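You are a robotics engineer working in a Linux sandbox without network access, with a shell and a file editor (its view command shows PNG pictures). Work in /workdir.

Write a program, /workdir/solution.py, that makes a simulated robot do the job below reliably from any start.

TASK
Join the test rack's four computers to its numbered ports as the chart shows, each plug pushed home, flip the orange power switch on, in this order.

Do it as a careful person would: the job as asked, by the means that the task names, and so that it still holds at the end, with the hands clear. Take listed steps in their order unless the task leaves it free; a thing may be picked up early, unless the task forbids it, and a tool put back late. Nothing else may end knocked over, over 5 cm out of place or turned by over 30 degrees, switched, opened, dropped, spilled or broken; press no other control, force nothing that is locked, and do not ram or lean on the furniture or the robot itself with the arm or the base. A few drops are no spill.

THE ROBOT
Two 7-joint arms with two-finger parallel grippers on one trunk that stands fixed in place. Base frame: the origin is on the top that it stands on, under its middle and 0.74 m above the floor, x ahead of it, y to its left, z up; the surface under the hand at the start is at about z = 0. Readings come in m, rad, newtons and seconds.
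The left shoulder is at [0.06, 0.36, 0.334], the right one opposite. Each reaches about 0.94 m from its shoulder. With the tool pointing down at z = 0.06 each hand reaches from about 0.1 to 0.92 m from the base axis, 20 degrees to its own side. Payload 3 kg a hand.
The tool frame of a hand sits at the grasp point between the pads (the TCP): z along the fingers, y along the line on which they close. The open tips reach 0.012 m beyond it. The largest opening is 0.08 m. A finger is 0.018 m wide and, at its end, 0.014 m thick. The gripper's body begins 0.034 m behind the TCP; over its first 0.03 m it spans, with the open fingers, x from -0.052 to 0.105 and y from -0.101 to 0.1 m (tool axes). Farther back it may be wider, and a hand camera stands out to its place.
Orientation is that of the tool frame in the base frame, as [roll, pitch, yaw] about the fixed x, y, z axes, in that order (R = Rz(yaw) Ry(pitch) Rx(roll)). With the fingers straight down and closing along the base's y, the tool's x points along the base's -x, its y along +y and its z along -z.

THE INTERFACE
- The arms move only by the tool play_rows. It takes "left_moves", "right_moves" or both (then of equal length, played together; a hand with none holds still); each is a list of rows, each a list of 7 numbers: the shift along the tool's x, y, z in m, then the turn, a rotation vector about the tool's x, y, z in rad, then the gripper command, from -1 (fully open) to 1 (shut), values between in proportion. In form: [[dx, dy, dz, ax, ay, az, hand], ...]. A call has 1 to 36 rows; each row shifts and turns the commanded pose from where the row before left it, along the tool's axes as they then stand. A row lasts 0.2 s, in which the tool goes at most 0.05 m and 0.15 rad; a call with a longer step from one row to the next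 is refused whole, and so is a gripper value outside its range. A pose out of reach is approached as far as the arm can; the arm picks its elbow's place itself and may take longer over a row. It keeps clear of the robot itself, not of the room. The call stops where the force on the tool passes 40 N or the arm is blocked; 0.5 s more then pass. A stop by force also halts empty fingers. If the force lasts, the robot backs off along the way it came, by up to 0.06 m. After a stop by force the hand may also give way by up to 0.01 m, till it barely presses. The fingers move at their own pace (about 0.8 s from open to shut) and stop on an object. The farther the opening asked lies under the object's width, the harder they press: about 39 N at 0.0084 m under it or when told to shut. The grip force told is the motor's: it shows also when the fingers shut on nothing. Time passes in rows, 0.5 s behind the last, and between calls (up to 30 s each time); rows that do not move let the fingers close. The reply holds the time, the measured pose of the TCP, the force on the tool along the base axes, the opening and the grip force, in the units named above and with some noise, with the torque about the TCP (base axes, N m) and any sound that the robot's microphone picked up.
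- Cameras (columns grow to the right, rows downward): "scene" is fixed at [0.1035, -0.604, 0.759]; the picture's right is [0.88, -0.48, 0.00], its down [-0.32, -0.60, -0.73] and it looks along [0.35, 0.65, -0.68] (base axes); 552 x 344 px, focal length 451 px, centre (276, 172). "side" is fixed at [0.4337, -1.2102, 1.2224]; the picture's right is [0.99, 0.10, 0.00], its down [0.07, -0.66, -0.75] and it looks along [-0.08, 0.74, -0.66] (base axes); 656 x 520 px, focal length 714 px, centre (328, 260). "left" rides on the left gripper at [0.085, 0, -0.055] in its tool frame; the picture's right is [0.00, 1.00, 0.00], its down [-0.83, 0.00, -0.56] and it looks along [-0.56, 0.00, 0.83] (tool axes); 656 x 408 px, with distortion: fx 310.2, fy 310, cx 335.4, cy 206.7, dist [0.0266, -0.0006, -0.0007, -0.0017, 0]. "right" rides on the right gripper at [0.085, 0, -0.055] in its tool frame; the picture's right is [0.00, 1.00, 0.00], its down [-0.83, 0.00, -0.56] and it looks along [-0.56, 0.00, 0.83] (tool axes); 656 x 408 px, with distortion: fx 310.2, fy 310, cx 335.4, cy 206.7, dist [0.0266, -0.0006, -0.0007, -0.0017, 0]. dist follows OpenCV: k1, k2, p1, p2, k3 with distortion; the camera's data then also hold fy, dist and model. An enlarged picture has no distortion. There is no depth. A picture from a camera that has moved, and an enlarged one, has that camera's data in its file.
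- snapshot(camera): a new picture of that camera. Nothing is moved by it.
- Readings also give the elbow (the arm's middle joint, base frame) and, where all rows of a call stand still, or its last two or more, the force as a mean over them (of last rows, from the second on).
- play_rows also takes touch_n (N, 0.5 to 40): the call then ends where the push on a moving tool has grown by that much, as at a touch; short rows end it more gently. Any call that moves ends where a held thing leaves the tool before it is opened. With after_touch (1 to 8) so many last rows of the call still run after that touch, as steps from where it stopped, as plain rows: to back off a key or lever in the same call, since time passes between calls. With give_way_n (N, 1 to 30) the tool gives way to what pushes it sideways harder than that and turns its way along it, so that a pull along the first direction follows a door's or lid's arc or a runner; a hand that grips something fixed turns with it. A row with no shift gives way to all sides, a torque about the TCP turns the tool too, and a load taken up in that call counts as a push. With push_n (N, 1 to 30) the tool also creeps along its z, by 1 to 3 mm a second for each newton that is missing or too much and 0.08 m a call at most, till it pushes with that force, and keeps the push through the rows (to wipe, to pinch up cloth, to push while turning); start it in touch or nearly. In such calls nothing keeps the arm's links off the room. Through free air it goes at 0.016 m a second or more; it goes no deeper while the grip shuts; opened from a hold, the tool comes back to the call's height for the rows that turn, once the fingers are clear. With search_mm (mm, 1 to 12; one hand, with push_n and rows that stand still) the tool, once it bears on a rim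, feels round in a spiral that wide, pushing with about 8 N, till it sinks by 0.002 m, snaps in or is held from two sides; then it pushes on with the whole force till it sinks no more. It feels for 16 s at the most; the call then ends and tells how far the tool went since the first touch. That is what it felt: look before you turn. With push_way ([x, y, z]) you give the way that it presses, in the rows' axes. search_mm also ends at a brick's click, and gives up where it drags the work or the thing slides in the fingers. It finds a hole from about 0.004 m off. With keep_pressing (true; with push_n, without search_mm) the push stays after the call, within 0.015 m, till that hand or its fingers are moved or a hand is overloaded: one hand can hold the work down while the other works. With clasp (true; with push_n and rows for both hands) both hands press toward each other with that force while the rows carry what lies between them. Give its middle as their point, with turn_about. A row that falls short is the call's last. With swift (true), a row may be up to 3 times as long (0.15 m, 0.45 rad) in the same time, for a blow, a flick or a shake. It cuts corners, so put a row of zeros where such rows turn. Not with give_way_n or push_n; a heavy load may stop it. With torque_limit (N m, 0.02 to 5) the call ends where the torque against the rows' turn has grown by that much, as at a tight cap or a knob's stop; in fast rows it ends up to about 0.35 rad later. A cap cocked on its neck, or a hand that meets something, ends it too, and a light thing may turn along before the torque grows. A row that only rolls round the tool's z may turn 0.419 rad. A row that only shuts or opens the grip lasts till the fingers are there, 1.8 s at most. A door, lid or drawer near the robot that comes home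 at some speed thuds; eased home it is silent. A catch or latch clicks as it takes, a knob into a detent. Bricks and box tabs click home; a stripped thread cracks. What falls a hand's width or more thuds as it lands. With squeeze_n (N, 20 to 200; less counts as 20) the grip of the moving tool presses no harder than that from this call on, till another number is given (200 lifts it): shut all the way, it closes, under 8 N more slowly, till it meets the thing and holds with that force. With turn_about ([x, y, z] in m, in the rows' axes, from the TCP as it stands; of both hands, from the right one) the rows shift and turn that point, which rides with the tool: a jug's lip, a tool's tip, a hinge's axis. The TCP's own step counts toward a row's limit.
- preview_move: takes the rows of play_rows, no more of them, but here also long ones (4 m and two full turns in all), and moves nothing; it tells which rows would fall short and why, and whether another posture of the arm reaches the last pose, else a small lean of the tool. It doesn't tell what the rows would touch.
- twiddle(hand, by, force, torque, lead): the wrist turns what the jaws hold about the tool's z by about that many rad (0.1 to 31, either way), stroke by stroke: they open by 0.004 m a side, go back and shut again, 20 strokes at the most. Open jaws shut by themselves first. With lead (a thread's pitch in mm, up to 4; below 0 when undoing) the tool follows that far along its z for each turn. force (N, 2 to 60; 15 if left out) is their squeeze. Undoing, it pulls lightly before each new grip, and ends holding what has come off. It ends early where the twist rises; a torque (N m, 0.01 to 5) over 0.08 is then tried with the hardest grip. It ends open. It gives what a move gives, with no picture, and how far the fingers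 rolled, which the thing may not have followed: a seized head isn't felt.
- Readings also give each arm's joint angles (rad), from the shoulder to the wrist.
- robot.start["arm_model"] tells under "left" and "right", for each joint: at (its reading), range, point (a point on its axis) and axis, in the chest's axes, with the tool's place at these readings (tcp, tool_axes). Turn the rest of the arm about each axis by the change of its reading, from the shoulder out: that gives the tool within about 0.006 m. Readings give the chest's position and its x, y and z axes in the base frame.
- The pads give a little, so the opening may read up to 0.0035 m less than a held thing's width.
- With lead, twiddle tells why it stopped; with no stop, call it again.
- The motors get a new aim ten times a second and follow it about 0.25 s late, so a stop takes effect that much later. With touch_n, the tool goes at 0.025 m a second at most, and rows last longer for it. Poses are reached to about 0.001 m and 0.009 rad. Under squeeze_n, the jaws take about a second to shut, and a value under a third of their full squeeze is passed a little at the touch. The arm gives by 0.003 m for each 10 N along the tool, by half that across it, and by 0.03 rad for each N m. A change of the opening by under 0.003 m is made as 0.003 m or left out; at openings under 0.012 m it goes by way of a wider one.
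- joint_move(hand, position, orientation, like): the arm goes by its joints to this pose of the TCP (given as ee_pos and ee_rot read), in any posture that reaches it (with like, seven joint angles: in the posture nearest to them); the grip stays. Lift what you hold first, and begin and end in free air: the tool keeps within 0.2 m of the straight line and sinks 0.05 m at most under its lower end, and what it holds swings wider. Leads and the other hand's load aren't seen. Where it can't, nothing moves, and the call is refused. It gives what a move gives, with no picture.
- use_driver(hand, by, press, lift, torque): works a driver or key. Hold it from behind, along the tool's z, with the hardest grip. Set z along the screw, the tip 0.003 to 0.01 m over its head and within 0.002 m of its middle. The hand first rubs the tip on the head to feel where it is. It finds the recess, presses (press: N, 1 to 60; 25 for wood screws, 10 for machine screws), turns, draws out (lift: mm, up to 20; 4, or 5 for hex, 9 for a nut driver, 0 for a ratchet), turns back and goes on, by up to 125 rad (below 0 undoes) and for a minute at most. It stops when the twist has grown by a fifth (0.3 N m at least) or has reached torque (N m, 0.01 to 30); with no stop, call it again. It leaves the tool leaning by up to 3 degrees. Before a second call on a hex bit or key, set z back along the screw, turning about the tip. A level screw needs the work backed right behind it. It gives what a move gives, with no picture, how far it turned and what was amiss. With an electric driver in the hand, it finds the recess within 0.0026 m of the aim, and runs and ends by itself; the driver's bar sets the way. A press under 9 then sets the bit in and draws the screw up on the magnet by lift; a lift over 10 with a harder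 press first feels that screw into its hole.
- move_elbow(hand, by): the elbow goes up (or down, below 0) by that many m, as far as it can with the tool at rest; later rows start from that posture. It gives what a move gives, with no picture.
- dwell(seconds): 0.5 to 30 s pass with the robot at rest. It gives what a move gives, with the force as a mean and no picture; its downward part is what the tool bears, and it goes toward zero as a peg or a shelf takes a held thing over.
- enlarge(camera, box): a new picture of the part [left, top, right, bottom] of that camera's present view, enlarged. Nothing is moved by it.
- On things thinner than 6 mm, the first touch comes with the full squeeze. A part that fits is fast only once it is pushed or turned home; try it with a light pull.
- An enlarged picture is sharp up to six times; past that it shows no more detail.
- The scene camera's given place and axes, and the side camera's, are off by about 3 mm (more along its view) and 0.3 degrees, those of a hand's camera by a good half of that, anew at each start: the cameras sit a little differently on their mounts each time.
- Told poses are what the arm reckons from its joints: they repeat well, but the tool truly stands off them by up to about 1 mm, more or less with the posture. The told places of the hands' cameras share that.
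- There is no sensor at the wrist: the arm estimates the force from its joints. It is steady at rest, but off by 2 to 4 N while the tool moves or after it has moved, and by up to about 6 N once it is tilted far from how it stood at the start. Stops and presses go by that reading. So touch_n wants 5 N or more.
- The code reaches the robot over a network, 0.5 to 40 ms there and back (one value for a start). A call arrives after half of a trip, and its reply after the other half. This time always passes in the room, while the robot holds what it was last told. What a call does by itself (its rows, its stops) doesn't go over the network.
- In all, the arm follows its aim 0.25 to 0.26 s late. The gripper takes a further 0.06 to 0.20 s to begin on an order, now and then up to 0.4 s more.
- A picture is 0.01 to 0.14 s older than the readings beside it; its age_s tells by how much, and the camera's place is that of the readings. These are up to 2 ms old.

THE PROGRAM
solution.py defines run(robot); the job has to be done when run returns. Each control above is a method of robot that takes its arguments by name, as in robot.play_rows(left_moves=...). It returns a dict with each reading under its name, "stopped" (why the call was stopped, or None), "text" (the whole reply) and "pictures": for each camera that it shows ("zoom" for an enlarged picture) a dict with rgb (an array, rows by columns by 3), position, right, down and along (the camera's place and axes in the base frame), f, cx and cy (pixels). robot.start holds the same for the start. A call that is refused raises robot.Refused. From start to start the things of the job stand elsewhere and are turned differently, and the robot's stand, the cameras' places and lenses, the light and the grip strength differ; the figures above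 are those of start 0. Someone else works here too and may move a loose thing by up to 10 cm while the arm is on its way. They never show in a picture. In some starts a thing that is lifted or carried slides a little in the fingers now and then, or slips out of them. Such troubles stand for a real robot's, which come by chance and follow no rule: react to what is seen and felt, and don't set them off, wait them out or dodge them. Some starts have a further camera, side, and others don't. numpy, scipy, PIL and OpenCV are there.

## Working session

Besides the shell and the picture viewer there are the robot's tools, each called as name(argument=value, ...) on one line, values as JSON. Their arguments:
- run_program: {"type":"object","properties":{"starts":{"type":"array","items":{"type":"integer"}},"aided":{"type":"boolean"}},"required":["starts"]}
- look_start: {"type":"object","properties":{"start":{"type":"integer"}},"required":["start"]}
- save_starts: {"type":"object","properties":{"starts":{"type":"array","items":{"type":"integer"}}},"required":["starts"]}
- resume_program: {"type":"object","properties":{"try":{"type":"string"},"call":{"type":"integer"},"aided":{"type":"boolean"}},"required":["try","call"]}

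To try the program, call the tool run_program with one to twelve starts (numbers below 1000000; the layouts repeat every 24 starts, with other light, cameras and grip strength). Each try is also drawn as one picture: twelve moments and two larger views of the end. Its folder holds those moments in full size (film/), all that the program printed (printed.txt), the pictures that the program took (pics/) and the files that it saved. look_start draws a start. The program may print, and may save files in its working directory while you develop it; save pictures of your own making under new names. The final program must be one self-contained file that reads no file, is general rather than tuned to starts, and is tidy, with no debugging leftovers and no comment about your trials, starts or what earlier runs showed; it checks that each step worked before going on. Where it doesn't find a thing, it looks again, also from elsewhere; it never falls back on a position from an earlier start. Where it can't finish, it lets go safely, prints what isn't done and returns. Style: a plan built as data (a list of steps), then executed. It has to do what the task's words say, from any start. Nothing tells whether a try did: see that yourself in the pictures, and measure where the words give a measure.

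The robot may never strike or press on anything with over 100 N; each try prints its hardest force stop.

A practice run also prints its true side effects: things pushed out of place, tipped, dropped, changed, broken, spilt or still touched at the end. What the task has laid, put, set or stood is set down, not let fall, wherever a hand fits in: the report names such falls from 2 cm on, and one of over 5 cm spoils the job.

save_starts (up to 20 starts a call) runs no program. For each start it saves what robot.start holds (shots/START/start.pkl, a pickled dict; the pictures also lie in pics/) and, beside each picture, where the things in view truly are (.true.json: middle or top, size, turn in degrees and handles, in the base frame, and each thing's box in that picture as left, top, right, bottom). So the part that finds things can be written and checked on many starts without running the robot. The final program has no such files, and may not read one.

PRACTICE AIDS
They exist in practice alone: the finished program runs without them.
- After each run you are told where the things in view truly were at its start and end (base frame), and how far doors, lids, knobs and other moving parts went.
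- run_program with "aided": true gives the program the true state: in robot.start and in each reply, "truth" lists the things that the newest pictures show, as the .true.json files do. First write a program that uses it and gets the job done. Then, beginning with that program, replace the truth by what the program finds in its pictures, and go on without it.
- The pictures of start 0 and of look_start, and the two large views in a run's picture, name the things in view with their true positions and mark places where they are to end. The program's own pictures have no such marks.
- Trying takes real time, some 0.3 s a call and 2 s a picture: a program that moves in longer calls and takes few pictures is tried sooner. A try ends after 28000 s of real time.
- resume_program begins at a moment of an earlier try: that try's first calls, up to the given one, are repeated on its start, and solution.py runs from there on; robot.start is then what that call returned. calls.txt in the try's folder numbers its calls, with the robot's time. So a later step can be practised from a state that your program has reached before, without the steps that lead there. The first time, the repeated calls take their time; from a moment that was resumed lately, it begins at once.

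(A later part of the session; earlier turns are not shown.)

run_program(starts=[35,36,37,39,40,42,43,44], aided=true)

```text
start 35: the program ran to its end; ended at 893 s after 564 calls; force stops 4, the hardest at 286 N; side effects: none; picture: runs/032_start35/film.png
truly, at the start (base frame, m): red patch lead middle [0.298, 0.287, 0.004]; red plug middle [0.219, 0.19, 0.006], turned 156.0 degrees; red plug middle [0.26, 0.162, 0.006], turned 156.0 degrees; yellow patch lead middle [0.327, 0.285, 0.004]; yellow plug middle [0.318, 0.158, 0.006], turned -173.0 degrees; yellow plug middle [0.361, 0.16, 0.006], turned -175.0 degrees; green patch lead middle [0.277, -0.029, 0.004]; green plug middle [0.194, 0.07, 0.006], turned 30.0 degrees; green plug middle [0.233, 0.09, 0.006], turned 29.0 degrees; blue patch lead middle [0.31, -0.084, 0.003]; blue plug middle [0.334, 0.05, 0.006], turned -20.0 degrees; blue plug middle [0.378, 0.017, 0.006], turned -16.0 degrees; orange power switch middle [0.436, -0.021, 0.089], slid to 0.0 (shut 0.0, open 0.016); patch chart middle [0.642, 0.023, 0.187], turned -92.0 degrees
truly, at the end (base frame, m): red patch lead middle [0.321, 0.18, 0.022]; red plug middle [0.308, 0.012, 0.012], turned -142.0 degrees; red plug middle [0.404, 0.281, 0.048], turned -89.0 degrees; yellow patch lead middle [0.33, 0.16, 0.016]; yellow plug middle [0.404, 0.145, 0.048], turned -90.0 degrees; yellow plug middle [0.29, 0.038, 0.006], turned 158.0 degrees; green patch lead middle [0.29, 0.015, 0.015]; green plug middle [0.405, 0.081, 0.048], turned -90.0 degrees; green plug middle [0.172, 0.067, 0.006], turned 67.0 degrees; blue patch lead middle [0.282, -0.049, 0.022]; blue plug middle [0.404, -0.015, 0.048], turned -90.0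 degrees; blue plug middle [0.404, -0.081, 0.048], turned -90.0 degrees; orange power switch middle [0.436, -0.021, 0.089], slid to 0.0 (shut 0.0, open 0.016)
truly, parts that move: orange power switch slides from 0 (shut) to 16 (open) mm: 0 at the start, 0 to 0 on the way, 0 at the end
make room: the fingers cannot get at a yellow plug
make room: the fingers cannot get at a yellow plug
make room: the fingers cannot get at a yellow plug
make room: the fingers cannot get at a yellow plug
make room: the fingers cannot get at a yellow plug
plug the yellow lead into its computer: the hand cannot take a yellow plug
plug the yellow lead into its computer: the hand cannot take a yellow plug
plug the yellow lead into its computer: the hand cannot take a yellow plug
plug the yellow lead into its computer: the hand cannot take a yellow plug
plug the yellow lead into its computer: the hand cannot take a yellow plug
plug the green lead into its computer: the green plug does not lie as it was seen
plug the green lead into its computer: something is in the fingers' way at the green plug
plug the green lead into its computer: something is in the fingers' way at the green plug
plug the green lead into its computer: the green plug does not lie as it was seen
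plug the green lead into its computer: the green plug does not lie as it was seen
plug the yellow lead into its computer: something is in the fingers' way
plug the yellow lead into its computer: the yellow plug does not lie as it was seen
plug the yellow lead into its computer: the yellow plug does not lie as it was seen
plug the yellow lead into its computer: something is in the fingers' way
plug the yellow lead into its computer: the yellow plug does not lie as it was seen
Not done: plug the yellow lead into its computer; plug the blue lead into its computer; plug the green lead into its computer; plug the red lead into its computer; plug the yellow lead into its port; plug the blue lead into its port; plug the green lead into its port; plug the red lead into its port; check the plugs; switch on
END 6 seated, t=893

start 36: the program ran to its end; ended at 445 s after 316 calls; force stops 0; side effects: none; picture: runs/032_start36/film.png
truly, at the start (base frame, m): red patch lead middle [0.261, 0.431, 0.003]; red plug middle [0.241, 0.305, 0.006], turned -179.0 degrees; red plug middle [0.285, 0.306, 0.006], turned -179.0 degrees; yellow patch lead middle [0.35, 0.335, 0.003]; yellow plug middle [0.285, 0.224, 0.006], turned 160.0 degrees; yellow plug middle [0.327, 0.209, 0.006], turned 160.0 degrees; green patch lead middle [0.178, 0.061, 0.003]; green plug middle [0.228, 0.179, 0.006], turned -33.0 degrees; green plug middle [0.265, 0.155, 0.006], turned -33.0 degrees; blue patch lead middle [0.392, -0.116, 0.003]; blue plug middle [0.32, -0.01, 0.006], turned 24.0 degrees; blue plug middle [0.36, 0.008, 0.006], turned 24.0 degrees; orange power switch middle [0.436, 0.079, 0.089], slid to 0.0 (shut 0.0, open 0.016); patch chart middle [0.636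, 0.205, 0.187], turned -88.0 degrees; air station hood middle [0.325, -0.22, 0.032], turned -90.0 degrees; air station base middle [0.325, -0.22, 0.024], turned -90.0 degrees
truly, at the end (base frame, m): red patch lead middle [0.299, 0.25, 0.028]; red plug middle [0.404, 0.117, 0.048], turned -90.0 degrees; red plug middle [0.403, 0.381, 0.049], turned -90.0 degrees; yellow patch lead middle [0.281, 0.272, 0.023]; yellow plug middle [0.404, 0.245, 0.048], turned -90.0 degrees; yellow plug middle [0.404, 0.311, 0.048], turned -90.0 degrees; green patch lead middle [0.293, 0.065, 0.029]; green plug middle [0.404, 0.181, 0.048], turned -90.0 degrees; green plug middle [0.404, -0.051, 0.048], turned -90.0 degrees; blue patch lead middle [0.282, 0.044, 0.024]; blue plug middle [0.404, 0.085, 0.049], turned -90.0 degrees; blue plug middle [0.404, 0.019, 0.048], turned -90.0 degrees; orange power switch middle [0.436, 0.079, 0.089], slid to 0.0 (shut 0.0, open 0.016); patch chart middle [0.636, 0.205, 0.187], turned -88.0 degrees
truly, parts that move: orange power switch slides from 0 (shut) to 16 (open) mm: 0 at the start, 0 to 0 on the way, 0 at the end
plug the red lead into its computer: a move fell short
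make room: the fingers cannot get at a red plug
make room: the fingers cannot get at a red plug
make room: the fingers cannot get at a red plug
make room: the fingers cannot get at a red plug
make room: the fingers cannot get at a red plug
plug the red lead into its computer: the hand cannot take a red plug
plug the red lead into its computer: the hand cannot take a red plug
plug the red lead into its computer: the hand cannot take a red plug
plug the red lead into its computer: the hand cannot take a red plug
plug the red lead into its computer: the hand cannot take a red plug
plug the red lead into its port: something is in the fingers' way at the red plug
plug the red lead into its computer: the hand cannot take a red plug
plug the red lead into its computer: the hand cannot take a red plug
plug the red lead into its computer: the hand cannot take a red plug
plug the red lead into its computer: the hand cannot take a red plug
plug the red lead into its computer: the hand cannot take a red plug
Not done: plug the red lead into its computer; plug the yellow lead into its port; plug the blue lead into its port; plug the green lead into its port; plug the red lead into its port; check the plugs; switch on
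END 7 seated, t=445

start 37: the program ran to its end; ended at 4743 s after 3454 calls; force stops 0; side effects: none; picture: runs/032_start37/film.png
truly, at the start (base frame, m): red patch lead middle [0.217, 0.239, 0.003]; red plug middle [0.213, 0.111, 0.006], turned -172.0 degrees; red plug middle [0.257, 0.118, 0.006], turned -172.0 degrees; yellow patch lead middle [0.292, 0.274, 0.003]; yellow plug middle [0.323, 0.15, 0.006], turned -156.0 degrees; yellow plug middle [0.363, 0.167, 0.006], turned -156.0 degrees; green patch lead middle [0.275, -0.095, 0.003]; green plug middle [0.215, 0.018, 0.006], turned 14.0 degrees; green plug middle [0.259, 0.033, 0.007], turned 18.0 degrees; blue patch lead middle [0.295, -0.071, 0.005]; blue plug middle [0.316, 0.06, 0.006], turned -21.0 degrees; blue plug middle [0.359, 0.035, 0.006], turned -15.0 degrees; orange power switch middle [0.436, -0.021, 0.089], slid to 0.0 (shut 0.0, open 0.016); patch chart middle [0.636, 0.088, 0.187], turned -93.0 degrees
truly, at the end (base frame, m): red patch lead middle [0.249, 0.264, 0.016]; red plug middle [0.278, 0.117, 0.007], turned -148.0 degrees; red plug middle [0.404, 0.281, 0.048], turned -90.0 degrees; yellow patch lead middle [0.282, 0.18, 0.021]; yellow plug middle [0.404, 0.145, 0.048], turned -90.0 degrees; yellow plug middle [0.404, 0.211, 0.048], turned -90.0 degrees; green patch lead middle [0.248, -0.024, 0.019]; green plug middle [0.182, 0.162, 0.008], turned -12.0 degrees; green plug middle [0.404, -0.15, 0.048], turned -93.0 degrees; blue patch lead middle [0.264, -0.049, 0.024]; blue plug middle [0.254, 0.053, 0.009], turned 113.0 degrees; blue plug middle [0.404, -0.082, 0.048], turned -88.0 degrees; orange power switch middle [0.436, -0.021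, 0.089], slid to 0.0 (shut 0.0, open 0.016)
truly, parts that move: orange power switch slides from 0 (shut) to 16 (open) mm: 0 at the start, 0 to 0 on the way, 0 at the end
plug the green lead into its computer: the green plug does not lie as it was seen
plug the green lead into its computer: the green plug is not held well
plug the blue lead into its port: the blue plug does not lie as it was seen
plug the blue lead into its port: the blue plug does not sit in the fingers as it should
plug the blue lead into its port: the blue plug does not come to lie with its contacts up
plug the blue lead into its port: the blue plug does not come to lie with its contacts up
plug the blue lead into its port: the blue plug does not come to lie with its contacts up
plug the red lead into its port: the red plug does not lie as it was seen
plug the red lead into its port: the red plug does not lie as it was seen
plug the red lead into its port: the blue plug does not lie as it was seen
plug the red lead into its port: the red plug does not lie as it was seen
plug the red lead into its port: the red plug does not lie as it was seen
plug the blue lead into its port: the blue plug does not come to lie with its contacts up
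plug the blue lead into its port: the blue plug does not come to lie with its contacts up
plug the blue lead into its port: the blue plug does not come to lie with its contacts up
plug the blue lead into its port: the blue plug does not come to lie with its contacts up
plug the blue lead into its port: the blue plug does not come to lie with its contacts up
Not done: plug the blue lead into its port; plug the green lead into its port; plug the red lead into its port; check the plugs; switch on
END 6 seated, t=4742

start 39: the program ran to its end; ended at 520 s after 367 calls; force stops 0; side effects: none; picture: runs/032_start39/film.png
truly, at the start (base frame, m): red patch lead middle [0.226, 0.166, 0.003]; red plug middle [0.184, 0.041, 0.006], turned 168.0 degrees; red plug middle [0.228, 0.041, 0.006], turned 171.0 degrees; yellow patch lead middle [0.305, 0.279, 0.003]; yellow plug middle [0.331, 0.162, 0.006], turned -154.0 degrees; yellow plug middle [0.375, 0.164, 0.006], turned -151.0 degrees; green patch lead middle [0.219, -0.236, 0.003]; green plug middle [0.24, -0.11, 0.006], turned -19.0 degrees; green plug middle [0.281, -0.124, 0.006], turned -19.0 degrees; blue patch lead middle [0.375, -0.144, 0.003]; blue plug middle [0.323, -0.031, 0.006], turned 23.0 degrees; blue plug middle [0.363, -0.014, 0.006], turned 23.0 degrees; orange power switch middle [0.436, -0.071, 0.089], slid to 0.0 (shut 0.0, open 0.016); patch chart middle [0.601, 0.106, 0.187], turned -88.0 degrees
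truly, at the end (base frame, m): red patch lead middle [0.298, 0.099, 0.031]; red plug middle [0.404, -0.033, 0.048], turned -90.0 degrees; red plug middle [0.404, 0.231, 0.048], turned -90.0 degrees; yellow patch lead middle [0.281, 0.13, 0.024]; yellow plug middle [0.404, 0.095, 0.048], turned -90.0 degrees; yellow plug middle [0.405, 0.161, 0.048], turned -90.0 degrees; green patch lead middle [0.294, -0.086, 0.025]; green plug middle [0.403, 0.031, 0.048], turned -89.0 degrees; green plug middle [0.404, -0.201, 0.048], turned -90.0 degrees; blue patch lead middle [0.285, -0.073, 0.024]; blue plug middle [0.404, -0.065, 0.048], turned -89.0 degrees; blue plug middle [0.404, -0.131, 0.049], turned -90.0 degrees; orange power switch middle [0.452, -0.071, 0.089], slid to 0.016 (shut 0.0, open 0.016)
truly, parts that move: orange power switch slides from 0 (shut) to 16 (open) mm: 0 at the start, 0 to 16 on the way, 16 at the end
plug the green lead into its port: the green plug sits badly in the fingers
check the plugs: a blue plug has come out
END 8 seated, t=520

start 40: the program ran to its end; ended at 451 s after 319 calls; force stops 0; side effects: none; picture: runs/032_start40/film.png
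truly, at the start (base frame, m): red patch lead middle [0.215, 0.279, 0.003]; red plug middle [0.186, 0.154, 0.006], turned 176.0 degrees; red plug middle [0.23, 0.152, 0.006], turned 176.0 degrees; yellow patch lead middle [0.329, 0.232, 0.003]; yellow plug middle [0.281, 0.113, 0.006], turned 168.0 degrees; yellow plug middle [0.324, 0.104, 0.006], turned 168.0 degrees; green patch lead middle [0.249, -0.15, 0.003]; green plug middle [0.218, -0.026, 0.006], turned 4.0 degrees; green plug middle [0.262, -0.023, 0.006], turned 4.0 degrees; blue patch lead middle [0.323, -0.175, 0.003]; blue plug middle [0.342, -0.08, 0.006], turned 0.0 degrees; blue plug middle [0.386, -0.08, 0.006], turned 0.0 degrees; orange power switch middle [0.436, -0.021, 0.089], slid to 0.0 (shut 0.0, open 0.016); patch chart middle [0.624, 0.059, 0.187], turned -96.0 degrees; air station hood middle [0.325, -0.32, 0.032], turned -90.0 degrees
truly, at the end (base frame, m): red patch lead middle [0.298, 0.149, 0.031]; red plug middle [0.404, 0.017, 0.048], turned -90.0 degrees; red plug middle [0.404, 0.281, 0.048], turned -90.0 degrees; yellow patch lead middle [0.281, 0.18, 0.024]; yellow plug middle [0.404, 0.145, 0.048], turned -90.0 degrees; yellow plug middle [0.404, 0.211, 0.048], turned -90.0 degrees; green patch lead middle [0.294, -0.035, 0.025]; green plug middle [0.404, 0.081, 0.048], turned -90.0 degrees; green plug middle [0.404, -0.151, 0.048], turned -90.0 degrees; blue patch lead middle [0.307, -0.014, 0.025]; blue plug middle [0.404, -0.015, 0.049], turned -89.0 degrees; blue plug middle [0.404, -0.081, 0.048], turned -90.0 degrees; orange power switch middle [0.452, -0.021, 0.089], slid to 0.016 (shut 0.0, open 0.016)
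truly, parts that move: orange power switch slides from 0 (shut) to 16 (open) mm: 0 at the start, 0 to 16 on the way, 16 at the end
END 8 seated, t=451

start 42: the program ran to its end; ended at 395 s after 288 calls; force stops 0; side effects: none; picture: runs/032_start42/film.png
truly, at the start (base frame, m): red patch lead middle [0.219, 0.422, 0.004]; red plug middle [0.233, 0.294, 0.006], turned -163.0 degrees; red plug middle [0.276, 0.307, 0.006], turned -164.0 degrees; yellow patch lead middle [0.22, 0.311, 0.003]; yellow plug middle [0.24, 0.184, 0.006], turned -161.0 degrees; yellow plug middle [0.282, 0.198, 0.006], turned -161.0 degrees; green patch lead middle [0.266, -0.039, 0.003]; green plug middle [0.18, 0.056, 0.006], turned 32.0 degrees; green plug middle [0.217, 0.08, 0.006], turned 32.0 degrees; blue patch lead middle [0.371, -0.068, 0.003]; blue plug middle [0.29, 0.031, 0.006], turned 29.0 degrees; blue plug middle [0.328, 0.053, 0.006], turned 29.0 degrees; orange power switch middle [0.436, 0.079, 0.089], slid to 0.0 (shut 0.0, open 0.016); patch chart middle [0.645, 0.145, 0.187], turned -92.0 degrees
truly, at the end (base frame, m): red patch lead middle [0.298, 0.25, 0.031]; red plug middle [0.404, 0.117, 0.048], turned -90.0 degrees; red plug middle [0.404, 0.381, 0.048], turned -90.0 degrees; yellow patch lead middle [0.281, 0.28, 0.024]; yellow plug middle [0.404, 0.245, 0.048], turned -90.0 degrees; yellow plug middle [0.404, 0.311, 0.048], turned -90.0 degrees; green patch lead middle [0.293, 0.065, 0.029]; green plug middle [0.404, 0.181, 0.048], turned -90.0 degrees; green plug middle [0.404, -0.051, 0.048], turned -90.0 degrees; blue patch lead middle [0.282, 0.045, 0.024]; blue plug middle [0.404, 0.085, 0.048], turned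 -90.0 degrees; blue plug middle [0.405, 0.019, 0.048], turned -90.0 degrees; orange power switch middle [0.452, 0.079, 0.089], slid to 0.016 (shut 0.0, open 0.016)
truly, parts that move: orange power switch slides from 0 (shut) to 16 (open) mm: 0 at the start, 0 to 16 on the way, 16 at the end
END 8 seated, t=395

start 43: the program ran to its end; ended at 502 s after 349 calls; force stops 0; side effects: none; picture: runs/032_start43/film.png
truly, at the start (base frame, m): red patch lead middle [0.214, 0.251, 0.003]; red plug middle [0.213, 0.123, 0.006], turned -170.0 degrees; red plug middle [0.257, 0.13, 0.006], turned -170.0 degrees; yellow patch lead middle [0.283, 0.17, 0.003]; yellow plug middle [0.312, 0.042, 0.006], turned -143.0 degrees; yellow plug middle [0.347, 0.069, 0.006], turned -143.0 degrees; green patch lead middle [0.28, -0.117, 0.003]; green plug middle [0.207, -0.018, 0.006], turned 36.0 degrees; green plug middle [0.243, 0.008, 0.006], turned 36.0 degrees; blue patch lead middle [0.351, -0.292, 0.026]; blue plug middle [0.338, -0.171, 0.006], turned -3.0 degrees; blue plug middle [0.382, -0.173, 0.006], turned -3.0 degrees; orange power switch middle [0.436, -0.071, 0.089], slid to 0.0 (shut 0.0, open 0.016); patch chart middle [0.635, -0.095, 0.187], turned -87.0 degrees; air station hood middle [0.325, -0.37, 0.032], turned -90.0 degrees; scrap tray middle [0.44, -0.462, 0.011], turned -90.0 degrees
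truly, at the end (base frame, m): red patch lead middle [0.3, 0.1, 0.027]; red plug middle [0.404, -0.033, 0.048], turned -90.0 degrees; red plug middle [0.404, 0.231, 0.048], turned -90.0 degrees; yellow patch lead middle [0.284, 0.151, 0.025]; yellow plug middle [0.405, 0.095, 0.048], turned -90.0 degrees; yellow plug middle [0.404, 0.161, 0.048], turned -90.0 degrees; green patch lead middle [0.295, -0.08, 0.025]; green plug middle [0.404, 0.031, 0.048], turned -90.0 degrees; green plug middle [0.404, -0.201, 0.048], turned -90.0 degrees; blue patch lead middle [0.282, -0.1, 0.028]; blue plug middle [0.404, -0.065, 0.048], turned -90.0 degrees; blue plug middle [0.404, -0.131, 0.048], turned -90.0 degrees; orange power switch middle [0.452, -0.071, 0.089], slid to 0.016 (shut 0.0, open 0.016)
truly, parts that move: orange power switch slides from 0 (shut) to 16 (open) mm: 0 at the start, 0 to 16 on the way, 16 at the end
plug the blue lead into its port: the blue plug does not lie as it was seen
END 8 seated, t=502

start 44: the program ran to its end; ended at 523 s after 358 calls; force stops 0; side effects: none; picture: runs/032_start44/film.png
truly, at the start (base frame, m): red patch lead middle [0.172, 0.155, 0.003]; red plug middle [0.183, 0.027, 0.006], turned -165.0 degrees; red plug middle [0.225, 0.038, 0.006], turned -165.0 degrees; yellow patch lead middle [0.317, 0.245, 0.003]; yellow plug middle [0.317, 0.116, 0.006], turned -170.0 degrees; yellow plug middle [0.361, 0.124, 0.006], turned -170.0 degrees; green patch lead middle [0.306, -0.164, 0.004]; green plug middle [0.22, -0.065, 0.006], turned 38.0 degrees; green plug middle [0.249, -0.056, 0.006], turned 41.0 degrees; blue patch lead middle [0.277, -0.093, 0.003]; blue plug middle [0.321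, 0.027, 0.006], turned -29.0 degrees; blue plug middle [0.359, 0.005, 0.006], turned -28.0 degrees; orange power switch middle [0.436, -0.071, 0.089], slid to 0.0 (shut 0.0, open 0.016); patch chart middle [0.633, -0.039, 0.187], turned -88.0 degrees
truly, at the end (base frame, m): red patch lead middle [0.298, 0.099, 0.032]; red plug middle [0.404, -0.033, 0.049], turned -90.0 degrees; red plug middle [0.404, 0.231, 0.048], turned -90.0 degrees; yellow patch lead middle [0.281, 0.131, 0.024]; yellow plug middle [0.404, 0.095, 0.048], turned -90.0 degrees; yellow plug middle [0.404, 0.161, 0.048], turned -90.0 degrees; green patch lead middle [0.293, -0.086, 0.029]; green plug middle [0.404, 0.031, 0.048], turned -89.0 degrees; green plug middle [0.404, -0.201, 0.048], turned -90.0 degrees; blue patch lead middle [0.281, -0.1, 0.024]; blue plug middle [0.404, -0.065, 0.049], turned -90.0 degrees; blue plug middle [0.404, -0.131, 0.048], turned -90.0 degrees; orange power switch middle [0.452, -0.071, 0.089], slid to 0.016 (shut 0.0, open 0.016)
truly, parts that move: orange power switch slides from 0 (shut) to 16 (open) mm: 0 at the start, 0 to 16 on the way, 16 at the end
plug the green lead into its port: a move fell short
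END 8 seated, t=522
```

```bash
cd /workdir; wc -l src/*; ls runs | tail -12; python dev/sum.py runs/032_*35 | head -120
```

```text
  111 src/a_head.py
  235 src/b_arm.py
  112 src/c_view.py
  159 src/d_rack.py
  208 src/e_plug.py
  199 src/f_room.py
  535 src/g_job.py
 1559 total
028_start34
029_start0
030_start0
031_start0
032_start35
032_start36
032_start37
032_start39
032_start40
032_start42
032_start43
032_start44
032_start35 | (g) [s] (b) [^] [s] (r) (y) (b:t0.25:roll) 
   !!v023 make room: the fingers cannot get at a yellow plug
   | 
   !!v024 make room: the fingers cannot get at a yellow plug
   | 
   !!v025 make room: the fingers cannot get at a yellow plug
   | 
   !!v026 make room: the fingers cannot get at a yellow plug
   | 
   !!v027 make room: the fingers cannot get at a yellow plug
   
   !!v028 plug the yellow lead into its computer: the hand cannot take a yellow plug
   
   !!v029 plug the yellow lead into its computer: the hand cannot take a yellow plug
   
   !!v030 plug the yellow lead into its computer: the hand cannot take a yellow plug
   
   !!v031 plug the yellow lead into its computer: the hand cannot take a yellow plug
   
   !!v032 plug the yellow lead into its computer: the hand cannot take a yellow plug
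   b@-0.16 <ok> (r:sk0.2:roll) [s] g:sk0.2:a-7 
   !!v040 plug the green lead into its computer: the green plug does not lie as it was seen
   (r:t0.25:a20) g:sk0.2:a-7 
   !!v044 plug the green lead into its computer: something is in the fingers' way at the green plug
   g:sk0.2:a-7 
   !!v046 plug the green lead into its computer: something is in the fingers' way at the green plug
   [s] g:a-7 
   !!v049 plug the green lead into its computer: the green plug does not lie as it was seen
   g:sk0.2:a-7 
   !!v051 plug the green lead into its computer: the green plug does not lie as it was seen
   rr:t0.25@-0.15 <ok> (y:sk0.2:t0.25:a20) yr:t0.25 <ok> b@-0.04 <ok> [s] (g:a9) g@-0.08 <ok> (g) rr:sk-0.2:t0.45@0.05 <ok3> [^] 
   STOP@v075   750 r play_ 378.6 26.5 57.5 F -1 -4 4 w0.0  STOP stopped in row 4 (right hand): the force on the tool passed its limit at 43 N (the readings are fro
   [s] 
   STOP@v076   770 r play_ 379.3 25.4 57.8 F -1 -1 5 w0.0  STOP stopped in row 4 (right hand): the force on the tool passed its limit at 66 N (the readings are fro
   
   !!v076 plug the yellow lead into its computer: something is in the fingers' way
   [^] 
   STOP@v077   783 r play_ 379.8 25.3 58.1 F 1 -2 4 w0.0  STOP stopped in row 4 (right hand): the force on the tool passed its limit at 44 N (the readings are from
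   [^] <pop3> 
   STOP@v078   798 r play_ 380.8 26.9 48.3 F 2 -1 -1 w0.0  STOP stopped in row 4 (right hand): the force on the tool passed its limit at 286 N (the readings are fr
   y:t0.25 
   !!v080 plug the yellow lead into its computer: the yellow plug does not lie as it was seen
   (g) y:t0.25 
   !!v084 plug the yellow lead into its computer: the yellow plug does not lie as it was seen
   [s] 
   !!v085 plug the yellow lead into its computer: something is in the fingers' way
   y:t0.25 
   !!v087 plug the yellow lead into its computer: the yellow plug does not lie as it was seen
   
   !!v087 Not done: plug the yellow lead into its computer; plug the blue lead into its computer; plug the 
   END6
```

```bash
cd /workdir; cat src/a_head.py src/b_arm.py src/c_view.py
```

```text
"""Patch a test rack's computers to its ports as the chart shows, then switch it on."""
import re
from dataclasses import dataclass, field, replace
from itertools import combinations, product

import cv2
import numpy as np
from scipy.optimize import least_squares, linear_sum_assignment, minimize
from scipy.spatial.transform import Rotation

UP = np.array([0.0, 0.0, 1.0])
NOWHERE = np.full((1, 3), 10.0)

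# The rack: jacks along its face (left is positive), their height and their frame.
JACK_SIDEWAYS = np.array([215, 146, 80, 48, 16, -16, -48, -80, -146, -215]) * 1e-3
COMPUTER_JACKS = (0, 1, 8, 9)
PORT_JACKS = (2, 3, 4, 5, 6, 7)
JACK_HEIGHT = 0.048
FRAME_OUTER = (0.0095, 0.0075)
FRAME_INNER = (0.0063, 0.0043)
LABEL_HEIGHT = 0.069
RACK_TOP = 0.084
SWITCH_TOP = 0.095
SWITCH_MIDWAY = 0.03

# The leads: their colours, how far apart their ends may be, how far a plugged-in one stands out,
# and the arc on which a plug swings when it is pushed sideways.
LEAD_HUES = {"red": 0, "yellow": 48, "green": 128, "blue": 222}
LEAD_SPAN = 0.33
LOOP_REACH = 0.235
SWING_RADIUS = 0.17

# A plug, measured from its middle: nose ahead, boot, taper and cable behind.
NOSE_TIP = 0.0235
BOOT_FRONT = 0.0105
BOOT_REAR = -0.0105
TAPER_END = -0.0175
PLUG_TAIL = -0.0235
PLUG_WIDTH = 0.014
PLUG_HEIGHT = 0.012
CONTACTS = np.array([0.0197, 0, 0.004])
CONTACT_PITCH = 0.00102
CONTACT_LENGTH = 0.0043

# The hand, in tool axes.
FINGER_HALF_WIDTH = 0.009
FINGER_THICKNESS = 0.0145
FINGER_TIP = 0.012
HAND_BODY = np.array([[x, y, -0.035] for x in (-0.018, 0.018) for y in np.linspace(-0.101, 0.101, 13)]
                     + [[x, y, -0.065] for x in (-0.029, 0.029) for y in (-0.102, 0.102)]
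                     + [[-0.052, y, z] for y in (-0.032, 0.032) for z in (-0.047, -0.06)]
                     + [[x, y, z] for x, z in ((0.075, -0.047), (0.105, -0.062)) for y in (-0.016, 0.016)])

# Ways of working.
CARRY_HEIGHT = 0.074
STAND_OFF = 0.062
SEATED_DEPTH = 0.0125
HOME_GAP = 0.003
WORK_DEPTHS = (-0.255, -0.115)
HOOK_HEIGHT = 0.007
PLUG_GAP = 0.004
FLAT_WIDTHS = (0.012, 0.0142)
ATTEMPTS = 5


class Trouble(Exception):
    """A step did not go as planned; the caller may try another way."""


SETBACKS = (Trouble, ArithmeticError, LookupError, ValueError, cv2.error)


def turn(vector):
    return cv2.Rodrigues(np.asarray(vector, float))[0]


def turn_between(first, second):
    """Rotation vector, in base axes, that takes one orientation to another."""
    return Rotation.from_matrix(second @ first.T).as_rotvec()


def tool_axes(heading, tilt=0.0, roll=0.0):
    """Fingers down, camera behind; tilt leans the fingers ahead, roll lifts the left side."""
    return turn([0, 0, heading]) @ turn([roll, 0, 0]) @ turn([0, -tilt, 0]) @ np.diag([-1.0, 1, -1])


def finger_points(opening):
    """Corners of both fingers, at their tips and further up, in tool axes."""
    return np.array([[x, side * (opening / 2 + out), z] for x in (-FINGER_HALF_WIDTH, FINGER_HALF_WIDTH)
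                     for side in (1, -1) for out, z in ((0, FINGER_TIP), (FINGER_THICKNESS, FINGER_TIP),
                                                        (FINGER_THICKNESS, 0), (0.026, -0.03))])


def level(angle):
    return np.array([np.cos(angle), np.sin(angle), 0.0])


def raised(place):
    return np.r_[place[:2], CARRY_HEIGHT]


def wrapped(angle):
    return (angle + np.pi) % (2 * np.pi) - np.pi


def peak_offset(before, peak, after):
    """Place of a sampled maximum between its neighbours."""
    bend = before - 2 * peak + after
    return 0.5 * (before - after) / bend if bend < 0 else 0.0


class Linkage:
    """Kinematics of one arm, and the choice of a roomy posture for a pose."""

    def __init__(self, start, side):
        model = start["arm_model"][side]
        chest, origin = np.array(start["chest axes"]).T, np.array(start["chest position"])
        self.rest = np.array(model["at"])
        self.axes = np.array(model["axis"]) @ chest.T
        self.axes /= np.linalg.norm(self.axes, axis=1)[:, None]
        self.points = np.array(model["point"]) @ chest.T + origin
        self.tcp = chest @ model["tcp"] + origin
        self.tool = Rotation.from_matrix(chest @ np.array(model["tool_axes"]).T).as_matrix()
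        self.low, self.high = np.array(model["range"]).T
        self.sign = 1 if side == "left" else -1
        self.shoulder = self.points[0]
        self.known, self.refused = {}, []

    def forward(self, joints):
        """Place and axes of the tool, the Jacobian, and a point on each joint."""
        axes, points = np.empty((7, 3)), np.empty((7, 3))
        spin, shift = np.eye(3), np.zeros(3)
        for i in range(7):
            axes[i], points[i] = spin @ self.axes[i], spin @ self.points[i] + shift
            spin = spin @ turn(self.axes[i] * (joints[i] - self.rest[i]))
            shift = points[i] - spin @ self.points[i]
        place = spin @ self.tcp + shift
        jacobian = np.vstack([np.cross(axes, place - points).T, 0.3 * axes.T])
        return place, spin @ self.tool, jacobian, points

    def solve(self, joints, place, axes=None, fixed=None):
        """Nearby joints that reach a place, and an orientation if one is given; or None."""
        for _ in range(20):
            now, now_axes, jacobian, _ = self.forward(joints)
            error = np.r_[place - now, np.zeros(3) if axes is None else 0.3 * turn_between(now_axes, axes)]
            if axes is None:
                jacobian[3:] *= 0.003
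            if np.linalg.norm(error) < 3e-4:
                return joints
            if fixed is not None:
                jacobian[:, fixed] = 0
            step = jacobian.T @ np.linalg.solve(jacobian @ jacobian.T + 1e-5 * np.eye(6), error)
            joints = np.clip(joints + step * min(1, 0.5 / abs(step).max()), self.low, self.high)
        return None

    def awkwardness(self, joints):
        """Grows near joint ends, singular postures, the mast, the arm's base, the sides and refused postures."""
        place, axes, jacobian, points = self.forward(joints)
        margin = np.minimum(joints - self.low, self.high - joints)
        share = np.linspace(0, 1, 6)[:, None]
        links = np.vstack([points[3] + share * (points[4] - points[3]), points[2], points[6]])
        hand = place + HAND_BODY @ axes.T
        mast = min(np.hypot(*links[:, :2].T).min(), np.hypot(*hand[:, :2].T).min() + 0.08)
        from_bases = [np.hypot(part[:, 0] - self.shoulder[0], abs(part[:, 1]) - abs(self.shoulder[1])).min()
                      for part in (hand, links[4:6])]
        outward = (self.sign * links[:, 1]).max() - abs(self.shoulder[1])
        crowding = np.maximum(0, [0.16 - mast, 2 * (0.135 - from_bases[0]), 0.2 - from_bases[1], outward - 0.03])
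        return (np.sum(0.05 / (margin + 0.01)) + 0.3 * joints[4] ** 2 + 0.3 * joints[2] ** 2
                + 0.004 / np.linalg.svd(jacobian, compute_uv=False)[-1] + 1000 * crowding @ crowding
                + sum(4 * np.exp(-4 * np.sum((joints - other)[:6] ** 2)) for other in self.refused))

    def avoid(self, joints):
        self.known, self.refused = {}, [*self.refused, joints]

    def postures(self, place, axes):
        """(cost, joints) of the postures that reach a pose."""
        reach, heading = np.arctan2(*(place - self.shoulder)[1::-1]), np.arctan2(-axes[1, 0], -axes[0, 0])
        found = []
        for wrist in np.linspace(-1.2, 1.2, 9):
            last = wrapped(self.sign * (heading - reach) - wrist + 0.8) - 0.8
            seed = np.clip([-self.sign * reach, 0.3, 0, 2.5, wrist, 0.3, last], self.low, self.high)
            found.append(self.solve(seed, place, axes, fixed=4))
        return [(self.awkwardness(joints), joints) for joints in found if joints is not None]

    def approaches(self, place, axes):
        """(cost, joints) of the postures over a pose from which the tool can go down to it."""
        key = tuple(np.r_[place, axes.ravel()].round(4))
            ways = [(cost, joints, self.solve(joints, place, axes, fixed=4))
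                    for cost, joints in self.postures(raised(place), axes)]
            self.known[key] = [(max(cost, self.awkwardness(low)), over) for cost, over, low in ways if low is not None]

    def chain(self, first, last, limit):
        """Cost and postures of the easiest way between two poses that turns the hand the short way round."""
        ways = [(cost + later + 0.1 * np.sum((end - start) ** 2), (start, end))
                for cost, start in self.approaches(*first) if cost < limit for later, end in self.approaches(*last)
                if abs((end - start) @ [1, 0, 1, 0, -1, 0, -1]) < 3.4]
        return min(ways, key=lambda way: way[0], default=(np.inf, None))


class Arm:
    """Moves and pictures of one hand; keeps track of the pose that it was last told."""

    def __init__(self, robot, readings, side):
        self.robot, self.readings, self.side = robot, readings, side
        self.linkage = Linkage(robot.start, side)
        self.grip, self.latched = -1.0, False
        self.aim_at_present_pose()
        self.camera = Camera(robot.start["pictures"][side], self.place, self.axes, self.opening)

    @property
    def place(self):
        return np.array(self.readings[self.side + "_ee_pos"])

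    @property
    def axes(self):
        return Rotation.from_euler("xyz", self.readings[self.side + "_ee_rot"]).as_matrix()

    @property
    def joints(self):
        return np.array(self.readings[self.side + "_joint angles"])

    @property
    def force(self):
        return np.array(self.readings[self.side + "_contact_force"])

    @property
    def opening(self):
        return self.readings[self.side + "_width"]

    def aim_at_present_pose(self):
        self.aim, self.aim_axes = self.place, self.axes

    def call(self, control, **arguments):
        try:
            reply = getattr(self.robot, control)(**arguments)
        except self.robot.Refused as refusal:
            raise Trouble(f"{control} was refused: {refusal}") from None
        self.readings.update(reply)
        for sound in re.findall(r"\b(snap|pop)\b", reply["text"]):
            self.latched = sound == "snap"
        return reply

    def play(self, rows, **options):
        reply = self.call("play_rows", **{self.side + "_moves": rows}, **options)
        short = "out of reach" in reply["text"]
        if reply["stopped"] or short or "push_n" in options:
            self.aim_at_present_pose()
        if short:
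            raise Trouble("a move fell short")
        return reply

    def line(self, place, axes=None, step=0.02, **options):
        """Straight move of the tool; returns the reply."""
        axes = self.aim_axes if axes is None else axes
        shift, spin = place - self.aim, self.aim_axes.T @ turn_between(self.aim_axes, axes)
        count = int(np.ceil(max(np.linalg.norm(shift) / step, np.linalg.norm(spin) / 0.08, 1)))
        count = min(count, 36)
        rows = [[*((self.aim_axes @ turn(spin * i / count)).T @ shift / count).tolist(),
                 *(spin / count).tolist(), self.grip] for i in range(count)]
        self.aim, self.aim_axes = np.array(place), axes
        return self.play(rows, **options)

    def rest(self, rows=1, **options):
        return self.play([[0.0] * 6 + [self.grip]] * rows, **options)

    def set_opening(self, width):
        grip = float(1 - width / 0.04)
        if grip != self.grip:
            self.grip = grip
            self.rest()

    def travel(self, place, axes, room, slack=0.12, like=None):
        """Move by the joints into a roomy posture, the hand clear of the room and near the straight way."""
        near, weight = (self.joints, 0.05) if like is None else (like, 1.0)
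        options = sorted(self.linkage.postures(place, axes),
                         key=lambda item: item[0] + weight * np.sum((item[1] - near) ** 2))
        for _, joints in options[:6]:
            stations = self.stations(self.joints, joints, room, slack)
            if stations is None:
                continue
            goals = [self.linkage.forward(station)[:2] for station in stations[:-1]] + [(place, axes)]
            try:
                stopped = any(self.joint_move(station, *goal)["stopped"] for station, goal in zip(stations, goals))
            except Trouble:
                continue
            if stopped:
                self.aim_at_present_pose()
                raise Trouble("the arm was stopped on its way")
            return
        raise Trouble("the arm finds no way to that pose")

    def joint_move(self, joints, place, axes):
        try:
            reply = self.call("joint_move", hand=self.side, position=place.tolist(), like=joints.tolist(),
                              orientation=Rotation.from_matrix(axes).as_euler("xyz").tolist())
        except Trouble:
            self.linkage.avoid(joints)
            raise
        self.aim, self.aim_axes = np.array(place), axes
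        return reply

    def stations(self, first, last, room, slack, depth=0):
        """Postures between which plain joint moves are safe; None if none are found."""
        shares = np.linspace(0, 1, 9 + 2 * int(4 * abs(last - first).max()))[:, None]
        way = first + shares * (last - first)
        poses = [self.linkage.forward(joints)[:2] for joints in way]
        places = np.array([place for place, _ in poses])
        clear, low = np.transpose([(room.clearance(*pose, self.opening), pose[0][2]) for pose in poses])
        crowded = np.array([self.linkage.awkwardness(joints) for joints in way])
        straight = places[0] + shares * (places[-1] - places[0])
        if (clear.min() > min(0.012, clear[0] - 0.002, clear[-1] - 0.002)
                and low.min() > min(low[0], low[-1]) - slack / 4
                and crowded.max() < max(crowded[0], crowded[-1]) + 1.5
                and np.linalg.norm(places - straight, axis=1).max() < slack):
            return [last]
        if depth == 4:
            return None
        half = len(way) // 2
        place = straight[half] + UP * min(slack / 4, 0.1 * abs(last - first).max())
        axes = turn(turn_between(poses[0][1], poses[-1][1]) / 2) @ poses[0][1]
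        middles = [self.linkage.solve(way[half], place, wanted) for wanted in (axes, None)]
        for middle in sorted((joints for joints in middles if joints is not None), key=self.linkage.awkwardness):
            before = self.stations(first, middle, room, slack, depth + 1)
            after = before and self.stations(middle, last, room, slack, depth + 1)
            if after:
                return before + after
        return None

    def view(self, picture=None):
        return self.camera.view(self.place, self.axes, picture)

    def look(self):
        return self.view(self.call("snapshot", camera=self.side)["pictures"][self.side])

    def look_closer(self, point, width):
        """Enlarged picture, so many pixels wide, round a point of the room."""
        whole = self.view()
        size = np.array(whole.rgb.shape[1::-1])
        half = size * width / size[0] / 2
        middle = np.clip(whole.pixels(point), half, size - half)
        box = [int(edge) for edge in (*(middle - half), *(middle + half))]
        return self.view(self.call("enlarge", camera=self.side, box=box)["pictures"]["zoom"])


class View:
    """A picture and the camera that took it."""

    def __init__(self, picture, place, axes):
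        self.rgb, self.place, self.axes = picture["rgb"], place, axes
        self.focal = np.array([picture["f"], picture.get("fy", picture["f"])])
        self.centre = np.array([picture["cx"], picture["cy"]]) - 0.5
        self.distortion = np.array(picture.get("dist", np.zeros(5)), float)

    def pixels(self, points):
        local = (np.asarray(points) - self.place) @ self.axes.T
        depth = np.maximum(local[..., 2], 1e-4)
        x, y = np.clip(local[..., 0] / depth, -3, 3), np.clip(local[..., 1] / depth, -3, 3)
        k1, k2, p1, p2, k3 = self.distortion
        square = x * x + y * y
        radial = 1 + square * (k1 + square * (k2 + square * k3))
        bent = np.stack([x * radial + 2 * p1 * x * y + p2 * (square + 2 * x * x),
                         y * radial + 2 * p2 * x * y + p1 * (square + 2 * y * y)], -1)
        return bent * self.focal + self.centre

    def ray(self, pixel):
        flat = ((np.asarray(pixel, float) - self.centre) / self.focal).reshape(1, 1, 2)
        return np.r_[cv2.undistortPoints(flat, np.eye(3), self.distortion).ravel(), 1] @ self.axes

    def on_plane(self, direction, point, normal):
        return self.place + direction * ((point - self.place) @ normal) / (direction @ normal)

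    def shows(self, points, border=0):
        pixels = self.pixels(points)
        size = np.array(self.rgb.shape[1::-1]) - 1
        return np.all((pixels >= border) & (pixels <= size - border), axis=-1)

    def sample(self, image, points):
        return sample(image, self.pixels(points))

    def flatten(self, image, middle, across, down, size, scale):
        """The image as it lies on a plane of the room: size in pixels, scale in m a pixel."""
        columns, rows = [(np.arange(n) - (n - 1) / 2) * scale for n in size]
        return self.sample(image, middle + columns[None, :, None] * across + rows[:, None, None] * down)


def sample(image, pixels):
    where = np.atleast_2d(pixels[..., 0]).astype(np.float32), np.atleast_2d(pixels[..., 1]).astype(np.float32)
    return cv2.remap(image, *where, cv2.INTER_LINEAR).reshape(pixels.shape[:-1] + image.shape[2:])


def log_brightness(rgb, blur=0.7):
    return cv2.GaussianBlur(np.log(rgb.astype(np.float32).mean(2) + 8), (0, 0), blur)


def best_match(scores):
    """Highest score of a map and its (column, row), between pixels; None on the map's rim."""
    _, best, _, (column, row) = cv2.minMaxLoc(scores)
    if not (0 < column < scores.shape[1] - 1 and 0 < row < scores.shape[0] - 1):
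        return best, None
    return best, np.array([column + peak_offset(*scores[row, column - 1:column + 2]),
                           row + peak_offset(*scores[row - 1:row + 2, column])])


# Edges of a dark finger pad: tool x, distance out from its gripping face, tool z; in mm.
PAD_EDGES = np.array([[[8.8, -1.1, 9.7], [8.8, 9.0, 9.8]], [[8.8, 9.0, 9.8], [8.8, 9.3, -5.5]],
                      [[8.8, 8.0, -5.7], [-8.8, 8.3, -5.4]], [[-8.8, 8.3, -5.4], [-8.8, 0, -5.2]],
                      [[-8.8, 0, -5.2], [-8.8, 0, 1.3]]]) * 1e-3


class Camera:
    """A hand's camera. Its told place on the hand is corrected by what it sees of known things."""

    def __init__(self, picture, place, axes, opening):
        self.picture, self.change, self.pads = picture, np.zeros(6), None
        self.told_place = axes.T @ (picture["position"] - place)
        self.told_axes = np.array([picture[key] for key in ("right", "down", "along")]) @ axes
        self.opening = opening
        for _ in range(3):
            self.pads = self.spot_pads()
            self.adjust()

    def view(self, place, axes, picture=None):
        """The view from a pose of the tool."""
        return View(picture or self.picture, place + axes @ (self.told_place + self.change[:3]),
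                    turn(self.change[3:]) @ self.told_axes @ axes.T)

    def pad_outlines(self, onward=0.0):
        """Pixels along the edges of both pads."""
        share = onward + np.linspace(0.12, 0.88, 12)[:, None]
        outline = (PAD_EDGES[:, :1] + share * np.diff(PAD_EDGES, axis=1) + [0, self.opening / 2, 0]).reshape(-1, 3)
        return self.view(np.zeros(3), np.eye(3)).pixels([outline, outline * [1, -1, 1]])

    def spot_pads(self):
        """Pixels of the middles of both pads' outlines in the first picture, or None."""
        bright, seen = log_brightness(self.picture["rgb"]), []
        shifts = np.stack(np.meshgrid(*[np.arange(-36.0, 37)] * 2), -1)
        for side, pixels, onward in zip((1, -1), self.pad_outlines(), self.pad_outlines(0.01)):
            outward = side * (onward - pixels)[:, ::-1] * [1, -1] / np.linalg.norm(onward - pixels, axis=1)[:, None]
            contrast = sum(np.tanh(2 * (sample(bright, shifts + pixel + out) - sample(bright, shifts + pixel - out)))
                           for pixel, out in zip(pixels, outward)) / len(pixels)
            score, where = best_match(contrast.astype(np.float32))
            if where is None or score < 0.25:
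                return None
            seen.append(pixels.mean(0) + where + shifts[0, 0])
        return np.array(seen)

    def adjust(self, misses=lambda unknowns: [], guess=()):
        """Fit the camera's place, with further unknowns, to the pads and to further misses in pixels."""
        def all_misses(values):
            self.change = values[:6]
            pads = [] if self.pads is None else self.pad_outlines().mean(1) - self.pads
            return np.r_[self.change / np.repeat([0.003, 0.006], 3), np.ravel(pads), np.ravel(misses(values[6:]))]

        values = least_squares(all_misses, np.r_[self.change, guess], loss="soft_l1", x_scale=1e-3).x
        self.change = values[:6]
        return values[6:]
```

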